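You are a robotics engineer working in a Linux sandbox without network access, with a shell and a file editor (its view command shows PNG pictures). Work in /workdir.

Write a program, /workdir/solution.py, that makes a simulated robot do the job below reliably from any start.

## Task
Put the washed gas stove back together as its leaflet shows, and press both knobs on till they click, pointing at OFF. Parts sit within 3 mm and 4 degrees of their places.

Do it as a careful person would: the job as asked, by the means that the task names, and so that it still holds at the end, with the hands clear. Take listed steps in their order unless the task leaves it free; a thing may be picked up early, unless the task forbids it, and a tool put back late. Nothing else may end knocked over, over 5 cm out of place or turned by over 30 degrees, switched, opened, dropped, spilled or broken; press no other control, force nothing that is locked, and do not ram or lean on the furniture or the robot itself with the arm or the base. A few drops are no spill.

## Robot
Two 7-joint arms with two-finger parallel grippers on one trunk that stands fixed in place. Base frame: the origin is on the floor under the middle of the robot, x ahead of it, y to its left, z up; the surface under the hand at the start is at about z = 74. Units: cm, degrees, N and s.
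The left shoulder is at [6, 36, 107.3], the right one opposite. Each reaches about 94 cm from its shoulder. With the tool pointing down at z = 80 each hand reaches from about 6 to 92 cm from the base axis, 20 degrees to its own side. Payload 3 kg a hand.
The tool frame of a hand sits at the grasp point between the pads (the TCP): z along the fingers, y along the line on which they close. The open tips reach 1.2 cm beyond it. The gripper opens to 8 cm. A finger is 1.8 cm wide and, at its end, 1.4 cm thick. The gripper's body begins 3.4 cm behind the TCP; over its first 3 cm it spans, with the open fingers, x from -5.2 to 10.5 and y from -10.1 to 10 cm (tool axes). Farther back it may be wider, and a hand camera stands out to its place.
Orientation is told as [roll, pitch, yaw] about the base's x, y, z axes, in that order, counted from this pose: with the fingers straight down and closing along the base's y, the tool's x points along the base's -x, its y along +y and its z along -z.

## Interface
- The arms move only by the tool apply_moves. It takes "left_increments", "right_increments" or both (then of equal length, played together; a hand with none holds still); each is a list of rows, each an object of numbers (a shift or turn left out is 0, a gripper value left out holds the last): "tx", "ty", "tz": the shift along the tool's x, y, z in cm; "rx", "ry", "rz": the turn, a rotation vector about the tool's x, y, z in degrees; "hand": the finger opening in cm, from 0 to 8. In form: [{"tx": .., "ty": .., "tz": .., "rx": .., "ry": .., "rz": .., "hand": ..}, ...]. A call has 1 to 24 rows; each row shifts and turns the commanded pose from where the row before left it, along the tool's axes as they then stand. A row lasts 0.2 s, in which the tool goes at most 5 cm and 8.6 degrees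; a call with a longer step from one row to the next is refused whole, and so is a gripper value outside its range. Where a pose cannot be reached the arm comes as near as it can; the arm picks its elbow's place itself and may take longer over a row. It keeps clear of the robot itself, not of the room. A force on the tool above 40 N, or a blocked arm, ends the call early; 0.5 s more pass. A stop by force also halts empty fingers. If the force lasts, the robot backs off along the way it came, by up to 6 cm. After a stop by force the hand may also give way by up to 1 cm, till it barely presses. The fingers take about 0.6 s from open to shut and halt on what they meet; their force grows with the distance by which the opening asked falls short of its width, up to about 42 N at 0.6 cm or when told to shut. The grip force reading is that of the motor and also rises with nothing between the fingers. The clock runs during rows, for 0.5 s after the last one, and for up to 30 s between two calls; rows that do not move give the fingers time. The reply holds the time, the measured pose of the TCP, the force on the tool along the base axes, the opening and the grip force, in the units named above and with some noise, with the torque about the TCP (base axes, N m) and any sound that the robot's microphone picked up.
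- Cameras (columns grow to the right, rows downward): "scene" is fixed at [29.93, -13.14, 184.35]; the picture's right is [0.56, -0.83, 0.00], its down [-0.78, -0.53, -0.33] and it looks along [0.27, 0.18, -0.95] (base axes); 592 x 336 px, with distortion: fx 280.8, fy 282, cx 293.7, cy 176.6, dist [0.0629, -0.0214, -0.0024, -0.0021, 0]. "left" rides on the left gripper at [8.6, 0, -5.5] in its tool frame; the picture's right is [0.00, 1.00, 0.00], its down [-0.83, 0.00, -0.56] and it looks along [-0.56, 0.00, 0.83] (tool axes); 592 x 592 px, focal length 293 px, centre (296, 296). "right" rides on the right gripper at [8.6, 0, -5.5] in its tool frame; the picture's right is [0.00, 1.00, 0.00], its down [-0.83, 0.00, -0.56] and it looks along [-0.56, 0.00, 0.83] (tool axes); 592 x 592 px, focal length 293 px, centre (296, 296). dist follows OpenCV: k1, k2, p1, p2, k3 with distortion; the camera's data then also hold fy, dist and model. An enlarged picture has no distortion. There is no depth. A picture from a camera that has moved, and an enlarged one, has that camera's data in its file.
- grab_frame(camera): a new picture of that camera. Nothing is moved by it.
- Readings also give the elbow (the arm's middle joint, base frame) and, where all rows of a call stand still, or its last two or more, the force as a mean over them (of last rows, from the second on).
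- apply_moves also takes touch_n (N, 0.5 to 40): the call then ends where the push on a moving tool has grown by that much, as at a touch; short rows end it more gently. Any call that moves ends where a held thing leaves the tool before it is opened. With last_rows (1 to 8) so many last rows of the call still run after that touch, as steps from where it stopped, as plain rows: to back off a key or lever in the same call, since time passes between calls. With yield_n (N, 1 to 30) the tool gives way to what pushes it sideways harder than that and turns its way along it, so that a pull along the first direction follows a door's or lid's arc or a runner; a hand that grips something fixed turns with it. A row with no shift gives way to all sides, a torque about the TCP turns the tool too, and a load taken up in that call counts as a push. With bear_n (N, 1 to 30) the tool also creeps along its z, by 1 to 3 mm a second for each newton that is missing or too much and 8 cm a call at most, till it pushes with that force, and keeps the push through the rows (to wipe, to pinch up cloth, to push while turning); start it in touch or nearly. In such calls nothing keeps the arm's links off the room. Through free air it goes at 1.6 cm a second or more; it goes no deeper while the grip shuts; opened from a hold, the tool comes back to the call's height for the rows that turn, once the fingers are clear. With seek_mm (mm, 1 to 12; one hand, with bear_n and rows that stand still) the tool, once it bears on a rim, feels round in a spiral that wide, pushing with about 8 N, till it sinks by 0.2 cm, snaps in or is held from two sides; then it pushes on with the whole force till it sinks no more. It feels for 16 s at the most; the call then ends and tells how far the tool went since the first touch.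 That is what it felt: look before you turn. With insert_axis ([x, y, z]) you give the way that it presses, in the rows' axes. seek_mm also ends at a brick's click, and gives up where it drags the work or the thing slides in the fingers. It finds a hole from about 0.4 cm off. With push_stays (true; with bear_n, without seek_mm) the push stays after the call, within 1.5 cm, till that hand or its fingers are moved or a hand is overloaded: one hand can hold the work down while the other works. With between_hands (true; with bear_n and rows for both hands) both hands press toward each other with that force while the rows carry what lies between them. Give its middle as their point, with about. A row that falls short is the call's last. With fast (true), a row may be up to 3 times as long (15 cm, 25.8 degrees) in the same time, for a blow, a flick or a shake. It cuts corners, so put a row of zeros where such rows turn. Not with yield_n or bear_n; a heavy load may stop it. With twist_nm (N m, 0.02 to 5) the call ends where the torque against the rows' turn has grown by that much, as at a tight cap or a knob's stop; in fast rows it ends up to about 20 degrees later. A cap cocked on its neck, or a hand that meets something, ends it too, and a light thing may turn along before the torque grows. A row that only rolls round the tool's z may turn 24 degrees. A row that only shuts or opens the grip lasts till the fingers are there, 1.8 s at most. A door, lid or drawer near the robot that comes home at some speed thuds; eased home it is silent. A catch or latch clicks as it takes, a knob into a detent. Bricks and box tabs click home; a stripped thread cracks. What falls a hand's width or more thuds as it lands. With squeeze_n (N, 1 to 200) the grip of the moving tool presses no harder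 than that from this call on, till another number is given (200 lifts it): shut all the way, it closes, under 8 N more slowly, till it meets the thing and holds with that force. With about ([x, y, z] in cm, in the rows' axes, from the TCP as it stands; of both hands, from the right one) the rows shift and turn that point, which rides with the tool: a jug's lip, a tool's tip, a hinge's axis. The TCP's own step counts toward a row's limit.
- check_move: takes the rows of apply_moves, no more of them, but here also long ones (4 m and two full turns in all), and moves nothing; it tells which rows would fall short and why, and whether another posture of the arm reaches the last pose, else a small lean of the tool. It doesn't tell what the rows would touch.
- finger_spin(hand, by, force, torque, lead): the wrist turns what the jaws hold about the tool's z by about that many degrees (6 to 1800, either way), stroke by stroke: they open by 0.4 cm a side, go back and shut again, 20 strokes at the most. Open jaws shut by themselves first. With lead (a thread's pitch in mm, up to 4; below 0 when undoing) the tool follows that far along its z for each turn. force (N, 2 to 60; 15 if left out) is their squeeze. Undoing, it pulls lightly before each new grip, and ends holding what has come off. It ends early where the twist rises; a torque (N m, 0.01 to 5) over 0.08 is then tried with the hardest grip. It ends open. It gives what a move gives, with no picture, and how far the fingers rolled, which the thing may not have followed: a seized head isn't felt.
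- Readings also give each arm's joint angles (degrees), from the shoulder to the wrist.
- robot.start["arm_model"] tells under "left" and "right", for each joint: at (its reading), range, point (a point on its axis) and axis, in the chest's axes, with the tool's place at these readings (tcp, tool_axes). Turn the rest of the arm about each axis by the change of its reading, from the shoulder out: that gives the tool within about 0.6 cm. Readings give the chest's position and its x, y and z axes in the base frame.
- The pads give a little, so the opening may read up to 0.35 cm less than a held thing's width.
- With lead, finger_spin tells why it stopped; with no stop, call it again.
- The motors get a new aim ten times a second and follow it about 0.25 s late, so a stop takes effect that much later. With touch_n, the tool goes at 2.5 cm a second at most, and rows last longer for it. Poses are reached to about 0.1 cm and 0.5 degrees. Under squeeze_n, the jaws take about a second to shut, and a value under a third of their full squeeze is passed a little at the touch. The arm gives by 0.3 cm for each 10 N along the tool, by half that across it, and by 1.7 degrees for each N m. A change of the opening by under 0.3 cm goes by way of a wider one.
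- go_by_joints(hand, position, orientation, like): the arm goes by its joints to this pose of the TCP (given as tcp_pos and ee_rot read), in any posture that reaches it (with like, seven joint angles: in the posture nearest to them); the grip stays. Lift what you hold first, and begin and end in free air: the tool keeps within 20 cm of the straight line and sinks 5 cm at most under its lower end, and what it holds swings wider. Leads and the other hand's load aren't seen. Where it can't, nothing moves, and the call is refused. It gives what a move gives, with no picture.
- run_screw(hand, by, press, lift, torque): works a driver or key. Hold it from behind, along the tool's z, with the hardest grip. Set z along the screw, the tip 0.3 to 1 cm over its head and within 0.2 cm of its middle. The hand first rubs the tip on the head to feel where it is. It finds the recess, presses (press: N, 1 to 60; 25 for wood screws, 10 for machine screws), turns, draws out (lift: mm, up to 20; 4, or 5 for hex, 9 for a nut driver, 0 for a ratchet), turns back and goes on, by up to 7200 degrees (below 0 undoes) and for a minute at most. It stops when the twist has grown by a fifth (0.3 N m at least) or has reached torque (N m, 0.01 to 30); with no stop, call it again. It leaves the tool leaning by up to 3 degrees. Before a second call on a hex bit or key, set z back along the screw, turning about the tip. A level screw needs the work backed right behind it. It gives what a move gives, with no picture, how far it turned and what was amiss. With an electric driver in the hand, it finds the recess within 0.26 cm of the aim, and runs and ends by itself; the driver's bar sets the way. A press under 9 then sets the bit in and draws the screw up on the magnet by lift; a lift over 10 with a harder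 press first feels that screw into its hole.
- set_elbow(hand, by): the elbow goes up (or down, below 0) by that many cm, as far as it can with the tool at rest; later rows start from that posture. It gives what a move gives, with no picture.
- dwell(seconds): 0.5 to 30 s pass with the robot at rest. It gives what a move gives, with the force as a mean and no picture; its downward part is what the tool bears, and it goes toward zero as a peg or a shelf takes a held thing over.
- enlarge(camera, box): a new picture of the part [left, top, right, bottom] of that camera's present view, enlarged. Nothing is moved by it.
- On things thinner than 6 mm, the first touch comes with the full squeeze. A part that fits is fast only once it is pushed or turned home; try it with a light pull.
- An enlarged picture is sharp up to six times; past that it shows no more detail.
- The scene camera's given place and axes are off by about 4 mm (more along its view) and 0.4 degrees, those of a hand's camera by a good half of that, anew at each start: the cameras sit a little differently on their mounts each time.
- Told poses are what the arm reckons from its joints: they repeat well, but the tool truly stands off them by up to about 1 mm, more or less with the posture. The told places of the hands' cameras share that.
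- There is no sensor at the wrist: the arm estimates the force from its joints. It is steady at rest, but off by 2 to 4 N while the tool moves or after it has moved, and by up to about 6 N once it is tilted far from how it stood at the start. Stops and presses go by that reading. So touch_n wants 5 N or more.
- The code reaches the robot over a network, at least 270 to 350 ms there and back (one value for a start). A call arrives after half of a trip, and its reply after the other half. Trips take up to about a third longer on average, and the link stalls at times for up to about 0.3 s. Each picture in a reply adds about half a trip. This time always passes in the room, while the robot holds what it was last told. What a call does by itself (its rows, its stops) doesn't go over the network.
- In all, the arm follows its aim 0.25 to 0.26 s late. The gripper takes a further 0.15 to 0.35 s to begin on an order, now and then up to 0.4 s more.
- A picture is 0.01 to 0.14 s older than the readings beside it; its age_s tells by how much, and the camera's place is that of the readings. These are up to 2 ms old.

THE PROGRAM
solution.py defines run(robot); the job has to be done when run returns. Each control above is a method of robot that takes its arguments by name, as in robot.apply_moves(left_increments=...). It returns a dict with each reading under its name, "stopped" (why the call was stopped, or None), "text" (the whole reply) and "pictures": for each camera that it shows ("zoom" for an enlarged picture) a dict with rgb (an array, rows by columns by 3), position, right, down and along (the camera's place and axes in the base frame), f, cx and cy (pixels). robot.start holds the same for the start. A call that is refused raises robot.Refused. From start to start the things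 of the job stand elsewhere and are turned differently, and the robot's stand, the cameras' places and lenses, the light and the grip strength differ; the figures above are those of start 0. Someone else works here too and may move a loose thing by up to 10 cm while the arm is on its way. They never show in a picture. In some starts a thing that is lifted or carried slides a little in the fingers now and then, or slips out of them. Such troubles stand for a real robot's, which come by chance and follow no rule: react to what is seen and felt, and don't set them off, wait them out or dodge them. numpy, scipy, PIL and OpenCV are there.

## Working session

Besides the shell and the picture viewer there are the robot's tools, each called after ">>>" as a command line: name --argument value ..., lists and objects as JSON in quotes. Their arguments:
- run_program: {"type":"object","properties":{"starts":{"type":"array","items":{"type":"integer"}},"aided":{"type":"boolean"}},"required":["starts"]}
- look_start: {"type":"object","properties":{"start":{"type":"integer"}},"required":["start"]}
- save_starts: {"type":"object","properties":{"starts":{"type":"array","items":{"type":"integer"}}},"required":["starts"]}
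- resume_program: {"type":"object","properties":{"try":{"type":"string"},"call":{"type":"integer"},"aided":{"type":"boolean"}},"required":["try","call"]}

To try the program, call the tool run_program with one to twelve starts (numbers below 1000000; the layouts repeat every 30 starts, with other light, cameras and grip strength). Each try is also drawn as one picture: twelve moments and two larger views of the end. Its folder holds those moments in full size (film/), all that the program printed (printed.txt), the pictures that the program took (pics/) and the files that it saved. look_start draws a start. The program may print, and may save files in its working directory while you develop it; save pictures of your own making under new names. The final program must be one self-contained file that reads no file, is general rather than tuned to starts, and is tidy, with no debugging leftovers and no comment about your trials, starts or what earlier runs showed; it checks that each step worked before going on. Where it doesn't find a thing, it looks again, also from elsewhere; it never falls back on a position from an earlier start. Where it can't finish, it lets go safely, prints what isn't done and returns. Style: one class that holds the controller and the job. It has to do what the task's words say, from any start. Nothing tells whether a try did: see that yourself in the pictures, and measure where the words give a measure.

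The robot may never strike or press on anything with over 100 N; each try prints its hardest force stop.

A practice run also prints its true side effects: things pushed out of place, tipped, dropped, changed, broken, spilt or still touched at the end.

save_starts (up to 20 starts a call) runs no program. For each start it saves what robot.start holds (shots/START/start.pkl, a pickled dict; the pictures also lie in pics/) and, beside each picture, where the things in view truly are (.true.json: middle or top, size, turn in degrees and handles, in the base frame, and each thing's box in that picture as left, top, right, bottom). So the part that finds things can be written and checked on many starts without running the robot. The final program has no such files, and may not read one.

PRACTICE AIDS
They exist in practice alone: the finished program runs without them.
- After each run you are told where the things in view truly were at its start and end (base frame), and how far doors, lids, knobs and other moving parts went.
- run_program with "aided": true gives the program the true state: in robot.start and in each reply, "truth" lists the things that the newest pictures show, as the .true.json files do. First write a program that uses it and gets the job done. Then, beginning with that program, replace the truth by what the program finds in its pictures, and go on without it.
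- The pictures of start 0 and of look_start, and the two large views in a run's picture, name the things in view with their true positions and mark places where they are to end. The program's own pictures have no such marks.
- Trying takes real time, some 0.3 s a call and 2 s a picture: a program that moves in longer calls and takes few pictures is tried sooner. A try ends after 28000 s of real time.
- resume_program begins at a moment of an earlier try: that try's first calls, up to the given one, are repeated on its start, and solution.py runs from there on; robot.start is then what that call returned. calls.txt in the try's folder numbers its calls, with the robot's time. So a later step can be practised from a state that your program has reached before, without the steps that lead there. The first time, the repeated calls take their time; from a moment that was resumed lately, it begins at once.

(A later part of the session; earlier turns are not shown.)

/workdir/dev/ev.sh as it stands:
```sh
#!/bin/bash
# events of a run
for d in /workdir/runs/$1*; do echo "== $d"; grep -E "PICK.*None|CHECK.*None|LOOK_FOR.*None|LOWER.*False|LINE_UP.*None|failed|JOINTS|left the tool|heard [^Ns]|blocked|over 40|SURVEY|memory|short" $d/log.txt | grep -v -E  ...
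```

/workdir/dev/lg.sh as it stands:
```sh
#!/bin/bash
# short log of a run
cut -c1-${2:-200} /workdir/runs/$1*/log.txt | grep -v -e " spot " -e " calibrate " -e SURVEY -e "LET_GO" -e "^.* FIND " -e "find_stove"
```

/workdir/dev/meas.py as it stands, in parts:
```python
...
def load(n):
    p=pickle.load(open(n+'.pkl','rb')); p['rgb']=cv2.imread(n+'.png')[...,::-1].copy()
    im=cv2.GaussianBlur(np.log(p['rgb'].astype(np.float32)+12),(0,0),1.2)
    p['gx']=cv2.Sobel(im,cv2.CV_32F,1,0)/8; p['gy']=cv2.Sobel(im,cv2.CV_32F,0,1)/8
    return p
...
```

```bash
cd /workdir && cp -r src src_v013 && dev/ev.sh 013; grep FIND_TABLE runs/01[23]*/log.txt | cut -c1-200; for r in runs/0{08,09,10,11,12,13}*; do python3 - <<EOF
import pickle
j=pickle.load(open('$r/job.pkl','rb'))
print('$r', j['stove']['left'][:3,3].round(1))
EOF
done 2>/dev/null
```

```text
== /workdir/runs/013_start19
[14 30s] SURVEY right 58 => None  cpu 0
[153 418s]   JOINTS right [-44.7, -34.3, 13.5, 146.7, 8.3, 67.3, -36.9] -> [-30.4, -33.6, 0.9, 146.7, 0.6, 67.0, -30.0] [38.0, -54.01, 109.99]
[162 445s] LOOK_FOR crown cover [83.56 10.78 73.87] => None  cpu 2
[205 571s]   JOINTS right [-11.6, -35.3, -15.6, 146.7, -9.8, 67.6, -20.7] -> [-30.0, -33.8, 0.6, 147.0, 0.3, 66.7, -29.6] [37.96, -53.99, 109.94]
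[232 642s] LOOK_FOR knob [72.91 39.42 73.87] => None  cpu 2
[242 682s] LOOK_FOR knob [59.12 11.6  81.63] => None  cpu 18
[250 705s] LOOK_FOR knob [79.36  6.49 76.  ] => None  cpu 16
[252 727s]   JOINTS left [-55.3, -36.4, 22.6, 146.6, 14.5, 68.6, -42.4] -> [-30.2, -33.7, 0.7, 146.9, 0.4, 66.7, -29.9] [38.01, 54.04, 109.97]
[262 767s] LOOK_FOR knob [65.35  6.42 76.  ] => None  cpu 19
[273 812s] LOOK_FOR knob [64.81 -7.16 76.  ] => None  cpu 18
[278 826s] SURVEY left 36 => None  cpu 0
[300 885s]   JOINTS left [-59.9, -38.2, 26.6, 146.3, 17.0, 69.5, -44.6] -> [-29.8, -33.7, 0.6, 146.8, 0.1, 66.8, -29.4] [38.02, 53.98, 110.02]
[306 902s] memory 369 cpu 163.742239397
== /workdir/runs/013_start33
[14 31s] SURVEY right 58 => None  cpu 0
[90 247s]   JOINTS left [-42.2, -34.4, 11.2, 146.6, 7.0, 67.5, -35.5] -> [-30.0, -33.6, 0.5, 146.7, 0.4, 67.0, -29.8] [37.96, 54.04, 109.96]
[202 546s]   JOINTS right [-3.1, -37.1, -22.9, 146.4, -14.8, 69.1, -16.4] -> [-29.9, -33.6, 0.6, 146.8, 0.1, 66.9, -29.6] [38.02, -53.99, 109.93]
[208 560s]   JOINTS left [-40.9, -33.8, 10.2, 146.3, 6.1, 67.4, -34.8] -> [-29.9, -33.6, 0.4, 146.6, 0.2, 67.2, -29.7] [37.94, 54.07, 110.01]
[253 670s]   JOINTS left [-12.0, -34.9, -15.2, 146.4, -9.4, 68.2, -20.8] -> [-29.9, -33.7, 0.5, 146.8, 0.1, 66.9, -29.4] [37.96, 54.02, 109.98]
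[253 670s] memory 345 cpu 91.353186797
== /workdir/runs/013_start38
[14 32s] SURVEY right 58 => None  cpu 0
[53 150s]   ! apply_moves stopped in row 8 (left hand): the held thing left the tool; the commanded pose is now the measured one heard None [] [61.02, 24.81, 87.58] [0.6, -0.1, -0.8] w 0.0
[53 150s]   travel failed left (70.65 -0.19 85.57 h-75.1 l0.2) (61.02 24.81 87.58 h-60.7 l0.3) [-22.2, 22.6, 33.3, 124.8, -20.1, 37.5, -35.4] 1.790972281146329e-10
[53 150s] LINE_UP left drip ring => [(0.00 4.79 2.14 h-60.1 l0.2) None] tool (61.02 24.81 87.58 h-60.7 l0.3) w 0.00 J [-22, 23, 33, 125, -20, 38, -35] cpu 0
[57 160s]   JOINTS left [-47.0, -35.4, 15.7, 146.6, 9.5, 68.0, -37.4] -> [-30.3, -33.6, 0.9, 146.7, 0.3, 67.0, -29.4] [38.0, 54.01, 110.0]
[74 218s]   ! apply_moves stopped in row 9 (left hand): the held thing left the tool; the commanded pose is now the measured one heard None [] [59.34, 22.79, 87.49] [1.7, 1.4, 1.2] w 0.0
[74 218s]   travel failed left (70.68 -0.21 85.54 h-74.8 l0.2) (59.34 22.79 87.49 h-62.7 l0.5) [-13.4, 19.7, 26.9, 127.1, -14.7, 36.5, -38.6] 5.4634508016179796e-11
[74 218s] LINE_UP left drip ring => [(0.01 4.78 2.11 h-59.9 l0.2) None] tool (59.34 22.79 87.49 h-62.7 l0.5) w 0.00 J [-13, 20, 27, 127, -15, 36, -39] cpu 0
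[89 272s]   JOINTS left [-41.3, -34.3, 10.5, 146.8, 6.6, 67.1, -35.0] -> [-30.2, -33.8, 0.7, 146.8, 0.5, 66.8, -29.7] [37.99, 54.01, 110.03]
[115 339s]   ! apply_moves stopped in row 6 (left hand): the held thing left the tool; the commanded pose is now the measured one heard None [] [80.29, 23.93, 79.57] [0.6, 1.8, -0.7] w 0.0
[115 339s] PICK left burner base => None tool (80.29 23.93 79.57 h-90.4 l0.1) w 0.00 J [-2, 59, 17, 70, -18, 54, -73] cpu 0
[165 479s]   JOINTS left [-14.6, -34.7, -12.8, 146.4, -8.3, 67.9, -22.2] -> [-30.1, -33.7, 0.6, 146.8, 0.5, 66.7, -30.0] [38.04, 54.04, 110.0]
[291 830s]   JOINTS left [-79.0, -46.5, 41.6, 145.4, 29.9, 74.9, -55.9] -> [-30.1, -33.7, 0.6, 146.8, 0.5, 66.8, -29.6] [38.02, 53.99, 110.01]
[325 923s]   JOINTS left [-72.3, -42.2, 36.5, 145.3, 24.8, 72.6, -51.6] -> [-30.1, -33.8, 0.7, 147.0, 0.3, 66.6, -29.6] [38.02, 54.01, 109.97]
[332 942s] memory 345 cpu 140.542857626
== /workdir/runs/013_start40
[14 31s] SURVEY right 58 => None  cpu 0
[82 225s]   JOINTS left [-47.5, -34.8, 16.1, 146.2, 9.6, 67.8, -38.2] -> [-30.0, -33.8, 0.5, 146.8, 0.5, 66.8, -30.1] [37.97, 54.0, 110.02]
[106 291s]   JOINTS left [-45.4, -34.3, 14.2, 146.1, 8.5, 67.5, -36.9] -> [-30.2, -33.7, 0.8, 146.8, 0.4, 66.8, -29.8] [38.0, 54.01, 110.03]
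[145 404s]   ! apply_moves stopped in row 17 (right hand): the held thing left the tool; the commanded pose is now the measured one heard None [] [70.5, -8.5, 90.44] [-1.6, 0.0, 1.3] w 0.0
[145 404s]   travel failed right (70.52 0.96 88.43 h74.8 l0.4) (70.50 -8.50 90.44 h64.5 l0.6) [-1.6, 41.7, 30.8, 88.6, -23.8, 56.9, -28.3] 1.7933800396070352e-14
[145 404s] LINE_UP right crown => [(-0.06 0.05 3.57 h29.9 l0.4) None] tool (70.50 -8.50 90.44 h64.5 l0.6) w 0.00 J [-2, 42, 31, 89, -24, 57, -28] cpu 0
[245 700s] CHECK left knob => None  cpu 1
[263 766s]   ! apply_moves  heard pop [] [59.06, 11.58, 87.27] [0.4, 0.8, 0.7] w 3.11
[280 812s] LOOK_FOR knob [48.1  21.02 73.87] => None  cpu 2
[293 847s]   ! apply_moves stopped in row 10 (left hand): the held thing left the tool; the commanded pose is now the measured one heard thud [] [61.2, 32.81, 89.38] [0.8, -0.7, 0.5] w 0.0
[293 847s]   travel failed left (59.13 -9.66 87.38 h-164.6 l15.9) (61.20 32.81 89.38 h12.6 l15.9) [-17.6, 14.0, 18.8, 135.8, -28.5, 17.4, 39.1] 0.04860147470297893
[293 847s] LINE_UP left knob => [(0.60 0.01 2.24 h-164.7 l15.9) None] tool (61.20 32.81 89.38 h12.6 l15.9) w 0.00 J [-18, 14, 19, 136, -28, 17, 39] cpu 0
[326 941s]   JOINTS left [-62.6, -38.8, 28.8, 146.1, 18.8, 70.0, -46.3] -> [-30.0, -33.6, 0.7, 146.7, 0.2, 67.0, -29.5] [38.01, 53.96, 109.99]
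[332 958s] memory 370 cpu 142.338475098
== /workdir/runs/013_start45
[14 31s] SURVEY right 58 => None  cpu 0
[105 280s]   JOINTS left [-43.0, -34.5, 11.9, 146.8, 7.4, 67.4, -35.7] -> [-30.0, -33.5, 0.6, 146.6, 0.4, 67.1, -29.5] [38.02, 53.97, 109.98]
[117 314s] LOOK_FOR ring cover [66.85 -8.38 76.  ] => None  cpu 13
[119 335s]   JOINTS right [-54.2, -35.9, 21.8, 146.2, 13.8, 68.2, -41.8] -> [-30.0, -33.8, 0.5, 146.9, 0.5, 66.7, -30.0] [38.02, -54.01, 110.01]
[125 349s] LOOK_FOR ring cover [75.17 -5.65 76.  ] => None  cpu 14
[128 372s]   JOINTS right [-50.1, -35.5, 18.2, 146.8, 11.5, 67.7, -39.4] -> [-29.9, -33.7, 0.4, 146.8, 0.4, 66.9, -29.7] [37.99, -54.0, 109.99]
[129 377s]   ! apply_moves  heard None ['right hand out of reach, approached as far as the arm can: row 19 (row 19: joint 2, 4 at its end (1 is at the shoulder); short by 3.3 cm and 0.0 degr
[130 379s]   travel failed right (22.16 -23.09 92.77 h46.9 l0.0) (22.17 -23.07 106.98 h47.0 l0.4) [-12.6, -88.3, 36.2, 166.1, 36.4, 99.8, -51.4] inf
[135 392s]   ! apply_moves  heard None ['right hand out of reach, approached as far as the arm can: row 6 (row 6: joint 2, 4 at its end (1 is at the shoulder); short by 2.0 cm and 0.0 degree
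[136 395s]   travel failed right (23.84 -20.92 92.77 h136.9 l0.0) (23.96 -20.82 106.98 h136.9 l0.4) [-15.7, -84.6, 40.6, 163.0, 40.7, 97.9, -141.6] inf
[142 418s] LOOK_FOR ring cover [ 21.84 -19.04  76.  ] => None  cpu 16
[144 427s]   JOINTS right [-64.6, -39.1, 30.5, 146.1, 19.7, 70.1, -47.1] -> [-29.8, -33.7, 0.3, 146.8, 0.5, 66.8, -29.8] [38.01, -54.0, 110.02]
[150 442s] LOOK_FOR ring cover [62.66 38.3  76.  ] => None  cpu 14
[152 461s]   JOINTS left [-57.2, -37.3, 24.5, 146.2, 15.4, 69.3, -42.8] -> [-30.0, -33.7, 0.6, 146.9, 0.4, 66.8, -29.6] [37.99, 53.96, 109.99]
[156 468s] SURVEY left 36 => None  cpu 0
[161 481s] SURVEY right 36 => None  cpu 0
[166 496s] SURVEY left 52 => None  cpu 0
[171 511s] SURVEY left 62 => None  cpu 0
[176 525s] SURVEY right 60 => None  cpu 0
[180 535s] SURVEY right 36 => None  cpu 0
[182 545s]   JOINTS right [-17.3, -34.1, -10.7, 146.7, -6.3, 67.5, -23.8] -> [-28.8, -33.7, -0.5, 146.9, -0.2, 66.7, -29.3] [38.02, -53.99, 109.98]
[186 552s] SURVEY left 58 => None  cpu 0
[191 566s] SURVEY right 58 => None  cpu 0
[197 584s] LOOK_FOR ring cover [100.14 -18.22  73.79] => None  cpu 14
[200 605s]   JOINTS right [-42.0, -34.4, 11.0, 147.2, 7.0, 66.6, -35.9] -> [-30.7, -33.8, 1.1, 146.9, 0.9, 66.7, -30.4] [38.01, -54.0, 110.0]
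[206 620s] LOOK_FOR ring cover [51.99 16.5  73.87] => None  cpu 14
[209 642s]   JOINTS left [-63.6, -38.8, 29.7, 145.7, 19.0, 70.5, -46.4] -> [-30.0, -33.7, 0.6, 146.9, 0.1, 66.8, -29.6] [37.97, 54.02, 109.94]
[215 657s] LOOK_FOR ring cover [72.54 19.76 73.98] => None  cpu 14
[217 677s]   JOINTS left [-53.2, -35.9, 20.8, 146.1, 12.8, 68.7, -40.8] -> [-29.9, -33.8, 0.5, 146.9, 0.3, 66.6, -29.6] [38.01, 54.01, 110.03]
[228 715s] LOOK_FOR ring cover [92.92  4.49 73.98] => None  cpu 16
[236 740s] LOOK_FOR ring cover [ 98.14 -13.69  73.81] => None  cpu 16
[238 760s]   JOINTS right [-42.6, -34.3, 11.7, 146.6, 6.9, 67.0, -35.7] -> [-30.5, -33.8, 1.1, 146.9, 0.4, 66.6, -29.9] [38.0, -54.0, 109.99]
[238 760s] memory 623 cpu 190.912484764
== /workdir/runs/013_start46
[14 32s] SURVEY right 58 => None  cpu 0
[111 295s]   JOINTS left [-10.3, -34.8, -16.7, 146.2, -10.2, 68.1, -20.4] -> [-29.8, -33.8, 0.3, 146.9, 0.3, 66.7, -29.8] [38.0, 54.03, 110.04]
[139 372s] PICK right crown => None tool (81.99 -34.07 81.04 h45.2 l0.2) w 5.59 J [-16, 61, 26, 67, -27, 58, -32] cpu 0
[163 448s]   JOINTS right [-49.7, -35.1, 18.0, 146.0, 10.9, 68.4, -38.9] -> [-30.2, -33.9, 0.8, 147.0, 0.3, 66.6, -29.6] [37.98, -53.98, 109.95]
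[215 604s]   JOINTS right [-16.9, -34.2, -10.9, 146.5, -6.9, 67.4, -23.3] -> [-29.4, -33.7, 0.2, 146.8, -0.2, 66.9, -29.2] [38.01, -53.99, 110.01]
[242 675s]   JOINTS left [15.1, -42.7, -37.7, 145.0, -25.6, 73.0, -6.8] -> [-29.9, -33.6, 0.4, 146.7, 0.3, 66.9, -29.7] [38.02, 54.03, 110.04]
[251 701s] LOOK_FOR knob [44.45 40.22 73.95] => None  cpu 3
[276 765s]   JOINTS left [-71.9, -42.8, 36.2, 145.8, 25.1, 72.5, -51.6] -> [-30.0, -33.7, 0.6, 146.8, 0.1, 66.9, -29.4] [37.96, 54.03, 109.99]
[281 780s] memory 345 cpu 107.780011024
runs/013_start19/log.txt:[41 109s] FIND_TABLE_ENDS => None {'left': np.float64(48.9999999999999)} cpu 0
runs/013_start33/log.txt:[41 108s] FIND_TABLE_ENDS => None {'left': np.float64(43.999999999999915)} cpu 0
runs/013_start38/log.txt:[41 110s] FIND_TABLE_ENDS => None {'left': np.float64(48.9999999999999)} cpu 0
runs/013_start40/log.txt:[41 109s] FIND_TABLE_ENDS => None {'left': np.float64(48.9999999999999)} cpu 0
runs/013_start45/log.txt:[41 109s] FIND_TABLE_ENDS => None {'left': np.float64(38.99999999999993), 'right': np.float64(-23.19999999999999)} cpu 0
runs/013_start46/log.txt:[41 110s] FIND_TABLE_ENDS => None {'left': np.float64(43.999999999999915)} cpu 0
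runs/008_start0 [65.2 10.9 73.8]
runs/008_start3 [65.4 -4.  73.8]
runs/008_start4 [70.4 -4.1 73.8]
runs/009_start1 [65.3 -4.1 73.8]
runs/009_start2 [65.2 -4.  73.8]
runs/009_start6 [65.3  6.  74. ]
runs/009_start7 [75.2 10.9 73.9]
runs/010_start10 [70.3  0.9 73.9]
runs/010_start11 [65.3  6.  73.8]
runs/010_start12 [65.3 -3.9 73.8]
runs/010_start5 [65.2  0.8 73.8]
runs/010_start8 [75.3  0.9 73.9]
runs/010_start9 [65.3 -4.1 73.8]
runs/011_start13 [65.3  1.1 73.9]
runs/011_start14 [65.4  1.  73.7]
runs/011_start15 [70.3 -9.1 73.7]
runs/011_start16 [65.4 -4.1 73.9]
runs/011_start17 [65.2 -4.1 73.8]
runs/011_start18 [70.3 -4.1 73.8]
runs/012_start12 [65.3 -3.9 73.8]
runs/012_start3 [65.4 -4.  73.8]
runs/012_start7 [75.2 10.9 73.9]
runs/012_start9 [65.3 -4.1 73.8]
runs/013_start19 [70.3  1.  73.9]
runs/013_start33 [65.4 -4.  73.9]
runs/013_start38 [75.3  1.  73.7]
runs/013_start40 [70.3  0.9 73.9]
runs/013_start45 [70.4 -9.  73.8]
runs/013_start46 [65.4 -4.1 74. ]
```

```bash
cd /workdir && dev/lg.sh 013_start46 220 | tail -75
```

```text
[189 519s] FIT_PART crown cover (0.00 0.00 10.10 h0.0 l0.0) => False  cpu 7
[194 542s] LOOK_FOR pan support [ 47.92 -30.51  73.9 ] => (48.03 -30.54 73.93 h8.7 l0.0)  cpu 3
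[194 542s] PLAN pan support (48.03 -30.54 73.93 h8.7 l0.0) => [right (3.68 3.68 4.80 h45.0 l0.0)]  cpu 0
[197 555s]    fit 98 take pan support [62] (48.03 -30.54 73.93 h8.7 l0.0) -> (47.96 -30.53 73.91 h8.7 l0.0) q0.67 TRUE [47.9, -30.7, 76.6] h99 l0 foot 74.0
[200 563s] TAKE right pan support => (5.22 0.01 4.76 h45.0 l0.3)  cpu 0
[201 565s] PICK right pan support => (5.22 0.01 4.76 h45.0 l0.3) tool (51.07 -26.39 82.18 h53.7 l0.4) w 0.59 J [-9, 15, 18, 144, -13, 21, -33] cpu 0
[203 570s]    fit 99 in_hand pan support [63] (65.39 -3.90 84.91 h0.2 l0.3) -> (65.30 -4.01 85.05 h0.5 l0.9) q0.48 TRUE [65.3, -4.0, 87.6] h90 l0 foot 84.9
[203 570s]    fit 100 in_hand pan support [63] (65.39 -3.90 84.91 h0.2 l0.3) -> (65.37 -3.98 85.04 h1.0 l0.9) q0.47 TRUE [65.3, -4.0, 87.6] h90 l0 foot 84.9
[203 570s]    held (65.30 -4.01 85.05 h0.5 l0.9) TRUE [65.3, -4.0, 87.6] h90 l0 foot 84.9 change (-0.08 -0.11 0.14 h0.3 l0.8)
[205 574s]    fit 101 in_hand pan support [64] (65.40 -3.83 84.93 h-0.0 l0.1) -> (65.39 -3.82 84.97 h-0.1 l0.1) q0.49 TRUE [65.4, -3.9, 87.5] h90 l1 foot 84.7
[205 574s]    fit 102 in_hand pan support [64] (65.40 -3.83 84.93 h-0.0 l0.1) -> (65.39 -3.82 84.96 h-0.1 l0.1) q0.49 TRUE [65.4, -3.9, 87.5] h90 l1 foot 84.7
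[205 574s]    held (65.39 -3.82 84.96 h-0.1 l0.1) TRUE [65.4, -3.9, 87.5] h90 l1 foot 84.7 change (-0.01 0.02 0.04 h-0.1 l0.1)
[205 574s] LINE_UP right pan support => [(5.35 0.01 4.58 h44.8 l1.0) [0.0 (65.34 -3.89 81.47 h0.1 l0.0) 0.0]] tool (69.14 -0.13 89.65 h44.7 l1.1) w 0.59 J [14, 44, 21, 83, -17, 55, -6] cpu 2
[207 582s]   ! apply_moves stopped in row 16 (right hand): the force on the tool changed by as much as was asked; the commanded pose now  heard None [] [69.05, -0.23, 86.21] [0.2, 1.0, -5.5] w 0.59
[207 582s] LOWER right pan support => True tool (69.05 -0.23 86.21 h44.8 l0.8) w 0.59 J [14, 47, 20, 83, -18, 53, -6] cpu 0
[209 585s] PUT right pan support => [65.29 -3.95 81.55]  cpu 2
[209 585s] BRING pan support (0.00 0.00 7.50 h0.0 l0.0) => [right [[65.29 -3.95 81.55] [ 48.03 -30.54  73.93]]]  cpu 15
[213 592s]    fit 103 check pan support [65, 66] (65.34 -3.89 81.47 h0.1 l0.0) -> (65.38 -3.84 81.38 h-0.1 l0.5) q0.66 TRUE [65.3, -4.0, 84.1] h90 l0 foot 81.5
[213 592s] CHECK right pan support => (0.03 0.05 7.41 h-0.2 l0.5)  cpu 1
[213 592s] FIT_PART pan support (0.00 0.00 7.50 h0.0 l0.0) => False  cpu 16
[215 604s]   JOINTS right [-16.9, -34.2, -10.9, 146.5, -6.9, 67.4, -23.3] -> [-29.4, -33.7, 0.2, 146.8, -0.2, 66.9, -29.2] [38.01, -53.99, 110.01]
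[219 611s] LOOK_FOR knob [44.45 40.22 73.95] => (44.43 40.17 73.96 h138.9 l0.0)  cpu 2
[219 611s] PLAN knob (44.43 40.17 73.96 h138.9 l0.0) => [left (0.00 0.00 2.33 h105.0 l24.0)]  cpu 0
[223 623s]    fit 109 take knob [69] (44.43 40.17 73.96 h138.9 l0.0) -> (44.39 40.10 73.96 h139.0 l0.0) q0.68 TRUE [44.3, 40.2, 75.1] h137 l0 foot 74.0
[226 631s] TAKE left knob => (-0.97 0.00 2.18 h104.9 l23.9)  cpu 0
[227 633s] PICK left knob => (-0.97 0.00 2.18 h104.9 l23.9) tool (44.34 40.07 79.79 h-116.1 l23.9) w 3.07 J [-28, 13, 19, 153, -89, 24, -39] cpu 0
[230 643s]    fit 110 in_hand knob [70] (54.20 6.52 85.12 h0.1 l0.4) -> (54.23 6.43 85.09 h-2.0 l2.0) q0.75 TRUE [54.2, 6.4, 86.4] h-1 l0 foot 85.3
[231 643s]    fit 111 in_hand knob [71] (54.23 6.43 85.09 h-2.0 l2.0) -> (54.25 6.39 85.14 h-2.3 l2.8) q0.71 TRUE [54.2, 6.4, 86.4] h-1 l0 foot 85.3
[231 643s]    fit 112 inspect knob [71] (54.25 6.39 85.14 h-2.3 l2.8) -> (54.25 6.42 85.14 h-3.8 l2.8) q0.72 TRUE [54.2, 6.4, 86.4] h-1 l0 foot 85.3
[231 643s]    fit 113 inspect knob [71] (54.25 6.39 85.14 h-2.3 l2.8) -> (54.25 6.42 85.14 h-3.8 l2.8) q0.72 TRUE [54.2, 6.4, 86.4] h-1 l0 foot 85.3
[231 643s]    held (54.25 6.39 85.14 h-3.8 l2.8) TRUE [54.2, 6.4, 86.4] h-1 l0 foot 85.3 change (0.05 -0.12 0.02 h-3.9 l2.8)
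[233 647s]    fit 114 in_hand knob [72] (54.16 6.62 85.10 h-0.4 l0.1) -> (54.15 6.64 85.07 h0.3 l0.1) q0.74 TRUE [54.2, 6.6, 86.4] h2 l3 foot 85.1
[234 647s]    fit 115 in_hand knob [73] (54.15 6.64 85.07 h0.3 l0.1) -> (54.15 6.61 85.11 h0.3 l0.1) q0.69 TRUE [54.2, 6.6, 86.4] h2 l3 foot 85.1
[234 647s]    fit 116 inspect knob [73] (54.15 6.61 85.11 h0.3 l0.1) -> (54.15 6.64 85.11 h-0.9 l0.1) q0.72 TRUE [54.2, 6.6, 86.4] h2 l3 foot 85.1
[234 647s]    fit 117 inspect knob [73] (54.15 6.61 85.11 h0.3 l0.1) -> (54.15 6.64 85.11 h-0.9 l0.1) q0.72 TRUE [54.2, 6.6, 86.4] h2 l3 foot 85.1
[234 647s]    held (54.15 6.61 85.11 h-0.9 l0.1) TRUE [54.2, 6.6, 86.4] h2 l3 foot 85.1 change (-0.00 -0.01 0.01 h-0.5 l0.1)
[234 647s] LINE_UP left knob => [(-0.83 -0.01 2.21 h109.8 l23.1) [0.37 (54.19 6.55 81.66 h-0.2 l0.0) 0.0]] tool (54.22 6.73 87.46 h108.9 l23.1) w 3.07 J [137, -49, -113, 130, -58, 27, -189] cpu 1
[236 655s]   ! apply_moves  heard snap [] [54.14, 6.69, 83.93] [-2.6, -2.0, 1.3] w 3.07
[236 655s] LOWER left knob => True tool (54.14 6.69 83.93 h109.6 l23.2) w 3.07 J [142, -50, -120, 129, -64, 23, -185] cpu 0
[238 660s] PUT left knob => [54.1   6.56 81.58]  cpu 1
[238 660s] BRING knob (-11.25 10.60 7.70 h0.0 l0.0) => [left [[54.1   6.56 81.58] [44.43 40.17 73.96]]]  cpu 8
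[242 675s]   JOINTS left [15.1, -42.7, -37.7, 145.0, -25.6, 73.0, -6.8] -> [-29.9, -33.6, 0.4, 146.7, 0.3, 66.9, -29.7] [38.02, 54.03, 110.04]
[246 684s]    fit 118 check knob [74, 75] (54.19 6.55 81.66 h-0.2 l0.0) -> (54.22 6.54 81.67 h2.4 l0.3) q0.76 TRUE [54.1, 6.6, 82.8] h3 l0 foot 81.7
[246 684s]    fit 119 inspect knob [74, 75] (54.22 6.54 81.67 h2.4 l0.3) -> (54.23 6.54 81.66 h2.5 l0.3) q0.83 TRUE [54.1, 6.6, 82.8] h3 l0 foot 81.7
[246 684s]    fit 120 inspect knob [74, 75] (54.22 6.54 81.67 h2.4 l0.3) -> (54.23 6.54 81.66 h2.5 l0.3) q0.83 TRUE [54.1, 6.6, 82.8] h3 l0 foot 81.7
[246 684s] CHECK left knob => (-11.22 10.59 7.71 h2.7 l0.3)  cpu 1
[246 684s] FIT_PART knob (-11.25 10.60 7.70 h0.0 l0.0) => False  cpu 9
[251 701s] LOOK_FOR knob [44.45 40.22 73.95] => None  cpu 3
[255 711s] LOOK_FOR knob [66.97 27.15 73.96] => (67.00 27.20 73.97 h135.3 l0.0)  cpu 1
[255 711s] PLAN knob (67.00 27.20 73.97 h135.3 l0.0) => [left (0.00 0.00 2.15 h180.0 l0.0)]  cpu 0
[257 717s]    fit 126 take knob [80] (67.00 27.20 73.97 h135.3 l0.0) -> (67.05 27.14 73.96 h135.5 l0.0) q0.66 TRUE [66.9, 27.2, 75.1] h137 l0 foot 74.0
[260 724s] TAKE left knob => (-0.03 -0.08 2.15 h179.9 l0.4)  cpu 0
[261 726s] PICK left knob => (-0.03 -0.08 2.15 h179.9 l0.4) tool (67.04 27.22 79.59 h-44.6 l0.5) w 3.07 J [-18, 40, 27, 111, -30, 36, -17] cpu 0
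[264 736s]    fit 127 in_hand knob [81] (54.29 -14.69 85.16 h0.0 l0.1) -> (54.44 -14.89 85.22 h0.1 l1.2) q0.74 TRUE [54.4, -14.8, 86.4] h1 l0 foot 85.2
[265 736s]    fit 128 in_hand knob [82] (54.44 -14.89 85.22 h0.1 l1.2) -> (54.51 -14.88 85.28 h0.9 l1.0) q0.75 TRUE [54.4, -14.8, 86.4] h1 l0 foot 85.2
[265 736s]    fit 129 inspect knob [82] (54.51 -14.88 85.28 h0.9 l1.0) -> (54.47 -14.88 85.28 h1.0 l1.0) q0.79 TRUE [54.4, -14.8, 86.4] h1 l0 foot 85.2
[265 736s]    fit 130 inspect knob [82] (54.51 -14.88 85.28 h0.9 l1.0) -> (54.47 -14.88 85.28 h1.0 l1.0) q0.79 TRUE [54.4, -14.8, 86.4] h1 l0 foot 85.2
[265 736s]    held (54.51 -14.88 85.28 h1.0 l1.0) TRUE [54.4, -14.8, 86.4] h1 l0 foot 85.2 change (0.23 -0.19 0.12 h0.9 l1.1)
[267 740s]    fit 131 in_hand knob [83] (54.12 -14.68 85.19 h0.1 l0.2) -> (54.08 -14.65 85.14 h0.7 l0.2) q0.75 TRUE [54.1, -14.6, 86.3] h0 l1 foot 85.1
[268 740s]    fit 132 in_hand knob [84] (54.08 -14.65 85.14 h0.7 l0.2) -> (54.14 -14.64 85.19 h0.1 l0.3) q0.73 TRUE [54.1, -14.6, 86.3] h0 l1 foot 85.1
[268 740s]    fit 133 inspect knob [84] (54.14 -14.64 85.19 h0.1 l0.3) -> (54.10 -14.64 85.19 h0.1 l0.3) q0.79 TRUE [54.1, -14.6, 86.3] h0 l1 foot 85.1
[268 740s]    fit 134 inspect knob [84] (54.14 -14.64 85.19 h0.1 l0.3) -> (54.10 -14.64 85.19 h0.1 l0.3) q0.79 TRUE [54.1, -14.6, 86.3] h0 l1 foot 85.1
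[268 740s]    held (54.14 -14.64 85.19 h0.1 l0.3) TRUE [54.1, -14.6, 86.3] h0 l1 foot 85.1 change (0.01 0.04 -0.00 h-0.0 l0.0)
[268 740s] LINE_UP left knob => [(0.21 0.07 2.03 h178.9 l1.3) [0.19 (54.13 -14.65 81.66 h-0.2 l0.0) 0.0]] tool (53.97 -14.57 87.22 h179.0 l1.0) w 3.07 J [6, 55, 53, 88, -47, 62, -110] cpu 2
[270 747s]   ! apply_moves stopped in row 14 (left hand): the force on the tool changed by as much as was asked; the commanded pose now l heard snap [] [54.03, -14.59, 83.8] [0.2, -1.5, -0.5] w 3.07
[270 747s] LOWER left knob => True tool (54.03 -14.59 83.80 h178.8 l0.9) w 3.07 J [8, 58, 51, 88, -49, 59, -110] cpu 0
[272 751s] PUT left knob => [ 54.2  -14.67  81.77]  cpu 2
[272 751s] BRING knob (-11.25 -10.60 7.70 h0.0 l0.0) => [left [[ 54.2  -14.67  81.77] [67.   27.2  73.97]]]  cpu 10
[276 765s]   JOINTS left [-71.9, -42.8, 36.2, 145.8, 25.1, 72.5, -51.6] -> [-30.0, -33.7, 0.6, 146.8, 0.1, 66.9, -29.4] [37.96, 54.03, 109.99]
[280 774s]    fit 135 check knob [85, 86] (54.13 -14.65 81.66 h-0.2 l0.0) -> (54.19 -14.67 81.74 h-1.0 l0.7) q0.75 TRUE [54.1, -14.6, 82.8] h0 l0 foot 81.7
[280 774s]    fit 136 inspect knob [85, 86] (54.19 -14.67 81.74 h-1.0 l0.7) -> (54.18 -14.68 81.74 h0.2 l0.7) q0.81 TRUE [54.1, -14.6, 82.8] h0 l0 foot 81.7
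[280 774s]    fit 137 inspect knob [85, 86] (54.19 -14.67 81.74 h-1.0 l0.7) -> (54.18 -14.68 81.74 h0.2 l0.7) q0.81 TRUE [54.1, -14.6, 82.8] h0 l0 foot 81.7
[280 774s] CHECK left knob => (-11.19 -10.62 7.78 h0.3 l0.7)  cpu 1
[280 774s] FIT_PART knob (-11.25 -10.60 7.70 h0.0 l0.0) => False  cpu 11
[281 780s] memory 345 cpu 107.780011024
```

```bash
cd /workdir && dev/lg.sh 013_start40 200 | sed -n '/^\[21[0-9] /,/^\[28[0-9] /p' | head -80
```

```text
[211 614s] TAKE right pan support => (-5.20 0.04 4.83 h45.0 l0.2)  cpu 0
[212 616s] PICK right pan support => (-5.20 0.04 4.83 h45.0 l0.2) tool (52.48 -31.69 82.17 h54.0 l0.1) w 0.59 J [-16, 16, 19, 143, -14, 22, -39] cpu 0
[214 622s]    fit 90 in_hand pan support [61] (70.38 1.02 85.08 h0.2 l0.3) -> (70.45 0.99 85.14 h-0.1 l1.0) q0.56 TRUE [70.2, 0.9, 87.7] h0 l0 foot 85.1
[214 622s]    held (70.45 0.99 85.14 h-0.1 l1.0) TRUE [70.2, 0.9, 87.7] h0 l0 foot 85.1 change (0.07 -0.02 0.06 h-0.3 l0.8)
[214 622s] LINE_UP right pan support => [(-5.24 -0.03 4.77 h45.3 l0.6) [0.0 (70.47 1.02 81.46 h-0.1 l0.0) 0.0]] tool (66.73 -2.74 89.87 h45.2 l0.4) w 0.59 J [9, 38, 23, 92, -18, 53, -6] cpu 1
[216 629s] LOWER right pan support => True tool (66.77 -2.59 86.24 h45.2 l0.4) w 0.59 J [11, 42, 22, 92, -19, 50, -5] cpu 0
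[218 632s] PUT right pan support => [70.47  1.08 81.45]  cpu 1
[218 632s] BRING pan support (0.00 0.00 7.50 h0.0 l0.0) => [right [[70.47  1.08 81.45] [ 55.6  -27.53  73.92]]]  cpu 14
[222 639s]    fit 91 check pan support [62, 63] (70.47 1.02 81.46 h-0.1 l0.0) -> (70.44 1.09 81.36 h0.2 l0.4) q0.65 TRUE [70.3, 1.0, 84.1] h0 l0 foot 81.5
[222 639s] CHECK right pan support => (-0.03 0.07 7.40 h0.3 l0.4)  cpu 1
[222 639s] FIT_PART pan support (0.00 0.00 7.50 h0.0 l0.0) => False  cpu 15
[227 658s] LOOK_FOR knob [48.1  21.02 73.87] => (48.08 21.08 73.88 h-49.7 l0.0)  cpu 1
[227 658s] PLAN knob (48.08 21.08 73.88 h-49.7 l0.0) => [left (0.00 0.00 2.24 h0.0 l8.0)]  cpu 0
[230 669s]    fit 96 take knob [66] (48.08 21.08 73.88 h-49.7 l0.0) -> (48.05 21.07 73.89 h-50.1 l0.0) q0.68 TRUE [48.1, 21.1, 75.1] h-51 l0 foot 74.0
[233 677s] TAKE left knob => (-0.33 -0.00 2.18 h-0.0 l8.0)  cpu 0
[234 679s] PICK left knob => (-0.33 -0.00 2.18 h-0.0 l8.0) tool (48.02 21.10 79.56 h-50.1 l8.0) w 3.11 J [-11, 21, 28, 141, -29, 30, -8] cpu 0
[236 683s]    fit 97 in_hand knob [67] (59.10 11.57 85.00 h0.0 l0.1) -> (59.10 11.52 85.03 h-1.1 l1.6) q0.70 TRUE [59.1, 11.6, 86.3] h0 l0 foot 85.1
[237 683s]    fit 98 in_hand knob [68] (59.10 11.52 85.03 h-1.1 l1.6) -> (59.06 11.52 85.07 h-0.5 l1.4) q0.78 TRUE [59.1, 11.6, 86.3] h0 l0 foot 85.1
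[237 683s]    fit 99 inspect knob [68] (59.06 11.52 85.07 h-0.5 l1.4) -> (59.05 11.52 85.07 h-0.4 l1.4) q0.78 TRUE [59.1, 11.6, 86.3] h0 l0 foot 85.1
[237 683s]    fit 100 inspect knob [68] (59.06 11.52 85.07 h-0.5 l1.4) -> (59.05 11.52 85.07 h-0.4 l1.4) q0.78 TRUE [59.1, 11.6, 86.3] h0 l0 foot 85.1
[237 683s]    held (59.06 11.52 85.07 h-0.4 l1.4) TRUE [59.1, 11.6, 86.3] h0 l0 foot 85.1 change (-0.05 -0.05 0.07 h-0.5 l1.4)
[237 683s] LINE_UP left knob => [(-0.28 -0.05 2.12 h0.5 l9.4) [0.02 (59.04 11.52 81.56 h0.1 l0.0) 0.0]] tool (59.08 11.58 87.20 h0.0 l8.1) w 3.11 J [-3, 28, 28, 114, -13, 49, 32] cpu 1
[239 690s]   ! apply_moves stopped in row 14 (left hand): the force on the tool changed by as much as was asked; the commanded pose now l heard snap [] [59.14, 11.61, 83.78] [0.7, 0.0, 1.0] w 3.04
[239 690s] LOWER left knob => True tool (59.14 11.61 83.78 h0.6 l9.4) w 3.04 J [-1, 33, 26, 112, -14, 48, 33] cpu 0
[241 694s] PUT left knob => [59.07 11.56 81.65]  cpu 1
[241 694s] BRING knob (-11.25 10.60 7.70 h0.0 l0.0) => [left [[59.07 11.56 81.65] [48.08 21.08 73.88]]]  cpu 7
[245 700s]    fit 101 check knob [69, 70] (59.04 11.52 81.56 h0.1 l0.0) -> (59.09 11.54 81.67 h-10.3 l1.2) q0.80 TRUE [59.1, 11.6, 82.8] h-11 l0 foot 81.7
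[245 700s]    fit 102 inspect knob [69, 70] (59.09 11.54 81.67 h-10.3 l1.2) -> (59.07 11.55 81.67 h-10.7 l1.2) q0.88 TRUE [59.1, 11.6, 82.8] h-11 l0 foot 81.7
[245 700s]    fit 103 inspect knob [69, 70] (59.09 11.54 81.67 h-10.3 l1.2) -> (59.07 11.55 81.67 h-10.7 l1.2) q0.88 TRUE [59.1, 11.6, 82.8] h-11 l0 foot 81.7
[245 700s] CHECK left knob => None  cpu 1
[252 722s]    fit 104 spot_fallen knob [71, 72, 73] (59.27 11.36 81.36 h0.0 l0.0) -> (59.11 11.57 81.60 h-5.9 l2.6) q0.64 TRUE [59.1, 11.6, 82.8] h-11 l0 foot 81.7
[252 722s]    fit 105 spot_fallen knob [71, 72, 73] (59.11 11.57 81.60 h-7.9 l2.6) -> (59.10 11.57 81.61 h-7.9 l2.1) q0.65 TRUE [59.1, 11.6, 82.8] h-11 l0 foot 81.7
[252 722s]    fit 106 spot_fallen knob [71, 72, 73] (58.87 11.76 83.68 h0.0 l180.0) -> (58.93 11.62 82.80 h-76.8 l168.7) q0.55 TRUE [59.1, 11.6, 82.8] h-11 l0 foot 81.7
[252 722s]    fit 107 spot_fallen knob [71, 72, 73] (58.93 11.62 82.80 h-52.8 l168.7) -> (59.03 11.61 82.43 h-60.6 l164.8) q0.64 TRUE [59.1, 11.6, 82.8] h-11 l0 foot 81.7
[252 722s]    fit 108 spot_fallen knob [71, 72, 73] (58.55 11.36 81.88 h0.0 l16.0) -> (59.06 11.57 81.61 h-6.7 l3.6) q0.63 TRUE [59.1, 11.6, 82.8] h-11 l0 foot 81.7
[252 722s]    fit 109 spot_fallen knob [71, 72, 73] (59.06 11.57 81.61 h-6.7 l3.6) -> (59.09 11.57 81.62 h-7.7 l2.5) q0.65 TRUE [59.1, 11.6, 82.8] h-11 l0 foot 81.7
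[252 722s]    fit 110 spot_fallen knob [71, 72, 73] (58.81 12.26 84.06 h-83.1 l154.0) -> (58.88 11.82 83.18 h-68.5 l157.7) q0.52 TRUE [59.1, 11.6, 82.8] h-11 l0 foot 81.7
[252 722s]    fit 111 spot_fallen knob [71, 72, 73] (58.88 11.82 83.18 h-140.5 l157.7) -> (59.00 11.69 82.68 h-129.6 l156.5) q0.59 TRUE [59.1, 11.6, 82.8] h-11 l0 foot 81.7
[252 722s]    fit 112 spot_fallen knob [71, 72, 73] (58.87 11.76 82.71 h0.0 l0.0) -> (59.10 11.58 81.66 h-6.3 l2.4) q0.64 TRUE [59.1, 11.6, 82.8] h-11 l0 foot 81.7
[252 722s]    fit 113 spot_fallen knob [71, 72, 73] (59.10 11.58 81.66 h-6.3 l2.4) -> (59.10 11.57 81.62 h-7.4 l2.3) q0.65 TRUE [59.1, 11.6, 82.8] h-11 l0 foot 81.7
[252 722s]    fit 114 spot_fallen knob [71, 72, 73] (58.71 12.23 84.03 h-40.0 l141.0) -> (58.84 11.69 82.94 h-34.4 l146.4) q0.54 TRUE [59.1, 11.6, 82.8] h-11 l0 foot 81.7
[252 722s]    fit 115 spot_fallen knob [71, 72, 73] (58.84 11.69 82.94 h151.6 l146.4) -> (58.88 11.66 82.80 h147.6 l150.4) q0.55 TRUE [59.1, 11.6, 82.8] h-11 l0 foot 81.7
[252 722s]    fit 116 spot_fallen knob [71, 72, 73] (58.60 12.08 84.03 h-100.0 l141.0) -> (58.87 11.86 83.27 h-77.5 l146.1) q0.50 TRUE [59.1, 11.6, 82.8] h-11 l0 foot 81.7
[252 722s]    fit 117 spot_fallen knob [71, 72, 73] (58.87 11.86 83.27 h28.5 l146.1) -> (58.92 11.79 83.03 h46.6 l149.5) q0.52 TRUE [59.1, 11.6, 82.8] h-11 l0 foot 81.7
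[252 722s]    fit 118 spot_fallen knob [71, 72, 73] (59.36 12.04 84.03 h166.2 l154.0) -> (59.47 11.89 83.56 h-160.2 l155.8) q0.45 TRUE [59.1, 11.6, 82.8] h-11 l0 foot 81.7
[252 722s]    fit 119 spot_fallen knob [71, 72, 73] (59.47 11.89 83.56 h153.8 l155.8) -> (59.46 11.90 83.51 h165.0 l156.6) q0.47 TRUE [59.1, 11.6, 82.8] h-11 l0 foot 81.7
[252 722s]    fit 120 spot_fallen knob [71, 72, 73] (58.58 11.34 84.03 h55.4 l154.0) -> (58.63 11.42 83.48 h40.1 l156.0) q0.49 TRUE [59.1, 11.6, 82.8] h-11 l0 foot 81.7
[252 722s]    fit 121 spot_fallen knob [71, 72, 73] (58.63 11.42 83.48 h76.1 l156.0) -> (58.65 11.46 83.40 h63.6 l157.3) q0.49 TRUE [59.1, 11.6, 82.8] h-11 l0 foot 81.7
[252 722s]    fit 122 spot_fallen knob [71, 72, 73] (58.18 11.51 84.03 h20.0 l141.0) -> (58.60 11.56 83.37 h12.2 l147.0) q0.44 TRUE [59.1, 11.6, 82.8] h-11 l0 foot 81.7
[252 722s]    fit 123 spot_fallen knob [71, 72, 73] (58.60 11.56 83.37 h106.2 l147.0) -> (58.65 11.58 83.28 h96.2 l151.1) q0.51 TRUE [59.1, 11.6, 82.8] h-11 l0 foot 81.7
[252 722s]    fit 124 spot_fallen knob [71, 72, 73] (58.06 11.99 82.13 h-30.0 l24.0) -> (58.84 11.63 81.66 h-26.6 l9.3) q0.50 TRUE [59.1, 11.6, 82.8] h-11 l0 foot 81.7
[252 722s]    fit 125 spot_fallen knob [71, 72, 73] (58.84 11.63 81.66 h-8.6 l9.3) -> (59.06 11.57 81.61 h-8.8 l3.3) q0.64 TRUE [59.1, 11.6, 82.8] h-11 l0 foot 81.7
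[256 744s]    fit 126 inspect knob [74, 75] (59.10 11.57 81.61 h-7.9 l2.1) -> (59.09 11.52 81.62 h-10.6 l1.2) q0.80 TRUE [59.1, 11.6, 82.8] h-11 l0 foot 81.7
[256 744s]    fit 127 inspect knob [74, 75] (59.09 11.57 81.62 h-7.7 l2.5) -> (59.09 11.52 81.62 h-10.7 l1.1) q0.80 TRUE [59.1, 11.6, 82.8] h-11 l0 foot 81.7
[256 744s]    fit 128 inspect knob [74, 75] (59.10 11.57 81.62 h-7.4 l2.3) -> (59.09 11.52 81.62 h-10.7 l1.2) q0.80 TRUE [59.1, 11.6, 82.8] h-11 l0 foot 81.7
[256 744s]    fit 129 inspect knob [74, 75] (59.06 11.57 81.61 h-8.8 l3.3) -> (59.09 11.52 81.62 h-10.6 l1.2) q0.80 TRUE [59.1, 11.6, 82.8] h-11 l0 foot 81.7
[256 744s]    fit 130 inspect knob [74, 75] (59.13 11.48 83.93 h52.6 l177.5) -> (58.89 11.75 83.45 h-116.9 l177.9) q0.46 TRUE [59.1, 11.6, 82.8] h-11 l0 foot 81.7
[256 744s]    fit 131 inspect knob [74, 75] (59.09 11.52 81.62 h-10.7 l1.1) -> (59.07 11.53 81.62 h-10.6 l1.1) q0.88 TRUE [59.1, 11.6, 82.8] h-11 l0 foot 81.7
[256 744s]    fit 132 inspect knob [74, 75] (59.09 11.52 81.62 h-10.7 l1.1) -> (59.07 11.53 81.62 h-10.6 l1.1) q0.88 TRUE [59.1, 11.6, 82.8] h-11 l0 foot 81.7
[256 744s] LOOK_FOR knob [59.07 11.56 81.65] => (59.09 11.52 81.62 h-10.6 l1.1)  cpu 17
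[256 744s] PLAN knob (59.09 11.52 81.62 h-10.6 l1.1) => [left (0.00 0.00 2.15 h0.0 l0.0)]  cpu 0
[259 756s]    fit 133 take knob [76] (59.09 11.52 81.62 h-10.6 l1.1) -> (59.09 11.53 81.62 h-10.8 l1.1) q0.70 TRUE [59.1, 11.6, 82.8] h-11 l0 foot 81.7
[262 764s] TAKE left knob => (0.03 -0.07 2.16 h0.2 l0.3)  cpu 0
[263 766s]   ! apply_moves  heard pop [] [59.06, 11.58, 87.27] [0.4, 0.8, 0.7] w 3.11
[263 766s] PICK left knob => (0.03 -0.07 2.16 h0.2 l0.3) tool (59.06 11.58 87.27 h-10.6 l1.3) w 3.11 J [-7, 26, 32, 120, -23, 38, 30] cpu 0
[265 769s]    fit 134 in_hand knob [77] (59.08 11.51 84.99 h-0.3 l0.2) -> (59.16 11.53 84.96 h-0.3 l0.8) q0.79 TRUE [59.1, 11.6, 86.2] h0 l1 foot 85.0
[266 769s]    fit 135 in_hand knob [78] (59.16 11.53 84.96 h-0.3 l0.8) -> (59.10 11.53 85.00 h-0.2 l0.4) q0.81 TRUE [59.1, 11.6, 86.2] h0 l1 foot 85.0
[266 769s]    fit 136 inspect knob [78] (59.10 11.53 85.00 h-0.2 l0.4) -> (59.08 11.53 85.00 h-0.2 l0.4) q0.78 TRUE [59.1, 11.6, 86.2] h0 l1 foot 85.0
[266 769s]    fit 137 inspect knob [78] (59.10 11.53 85.00 h-0.2 l0.4) -> (59.08 11.53 85.00 h-0.2 l0.4) q0.78 TRUE [59.1, 11.6, 86.2] h0 l1 foot 85.0
[266 769s]    held (59.10 11.53 85.00 h-0.2 l0.4) TRUE [59.1, 11.6, 86.2] h0 l1 foot 85.0 change (0.02 0.02 0.01 h0.0 l0.3)
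[266 769s] LINE_UP left knob => [(0.01 -0.04 2.15 h0.1 l0.2) [0.02 (59.04 11.52 81.56 h0.1 l0.0) 0.0]] tool (59.10 11.56 87.15 h-0.1 l0.5) w 3.11 J [-5, 26, 30, 119, -21, 40, 39] cpu 1
[268 777s]   ! apply_moves stopped in row 14 (left hand): the force on the tool changed by as much as was asked; the commanded pose now l heard snap [] [59.09, 11.57, 83.79] [3.4, 1.4, -1.6] w 3.11
[268 777s] LOWER left knob => True tool (59.09 11.57 83.79 h0.6 l0.4) w 3.11 J [-4, 30, 29, 119, -24, 37, 42] cpu 0
[270 780s] PUT left knob => [59.07 11.53 81.64]  cpu 1
[270 780s] BRING knob (-11.25 10.60 7.70 h0.0 l0.0) => [left [[59.07 11.53 81.64] [59.09 11.52 81.62]]]  cpu 18
[275 794s]    fit 138 check knob [79, 80] (59.04 11.52 81.56 h0.1 l0.0) -> (59.08 11.53 81.59 h0.5 l1.1) q0.80 TRUE [59.1, 11.6, 82.8] h1 l0 foot 81.7
[275 794s]    fit 139 inspect knob [79, 80] (59.08 11.53 81.59 h0.5 l1.1) -> (59.07 11.53 81.59 h0.6 l1.1) q0.89 TRUE [59.1, 11.6, 82.8] h1 l0 foot 81.7
[275 794s]    fit 140 inspect knob [79, 80] (59.08 11.53 81.59 h0.5 l1.1) -> (59.07 11.53 81.59 h0.6 l1.1) q0.89 TRUE [59.1, 11.6, 82.8] h1 l0 foot 81.7
[275 794s] CHECK left knob => (-11.21 10.61 7.73 h0.4 l1.1)  cpu 1
[275 794s] FIT_PART knob (-11.25 10.60 7.70 h0.0 l0.0) => False  cpu 27
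```

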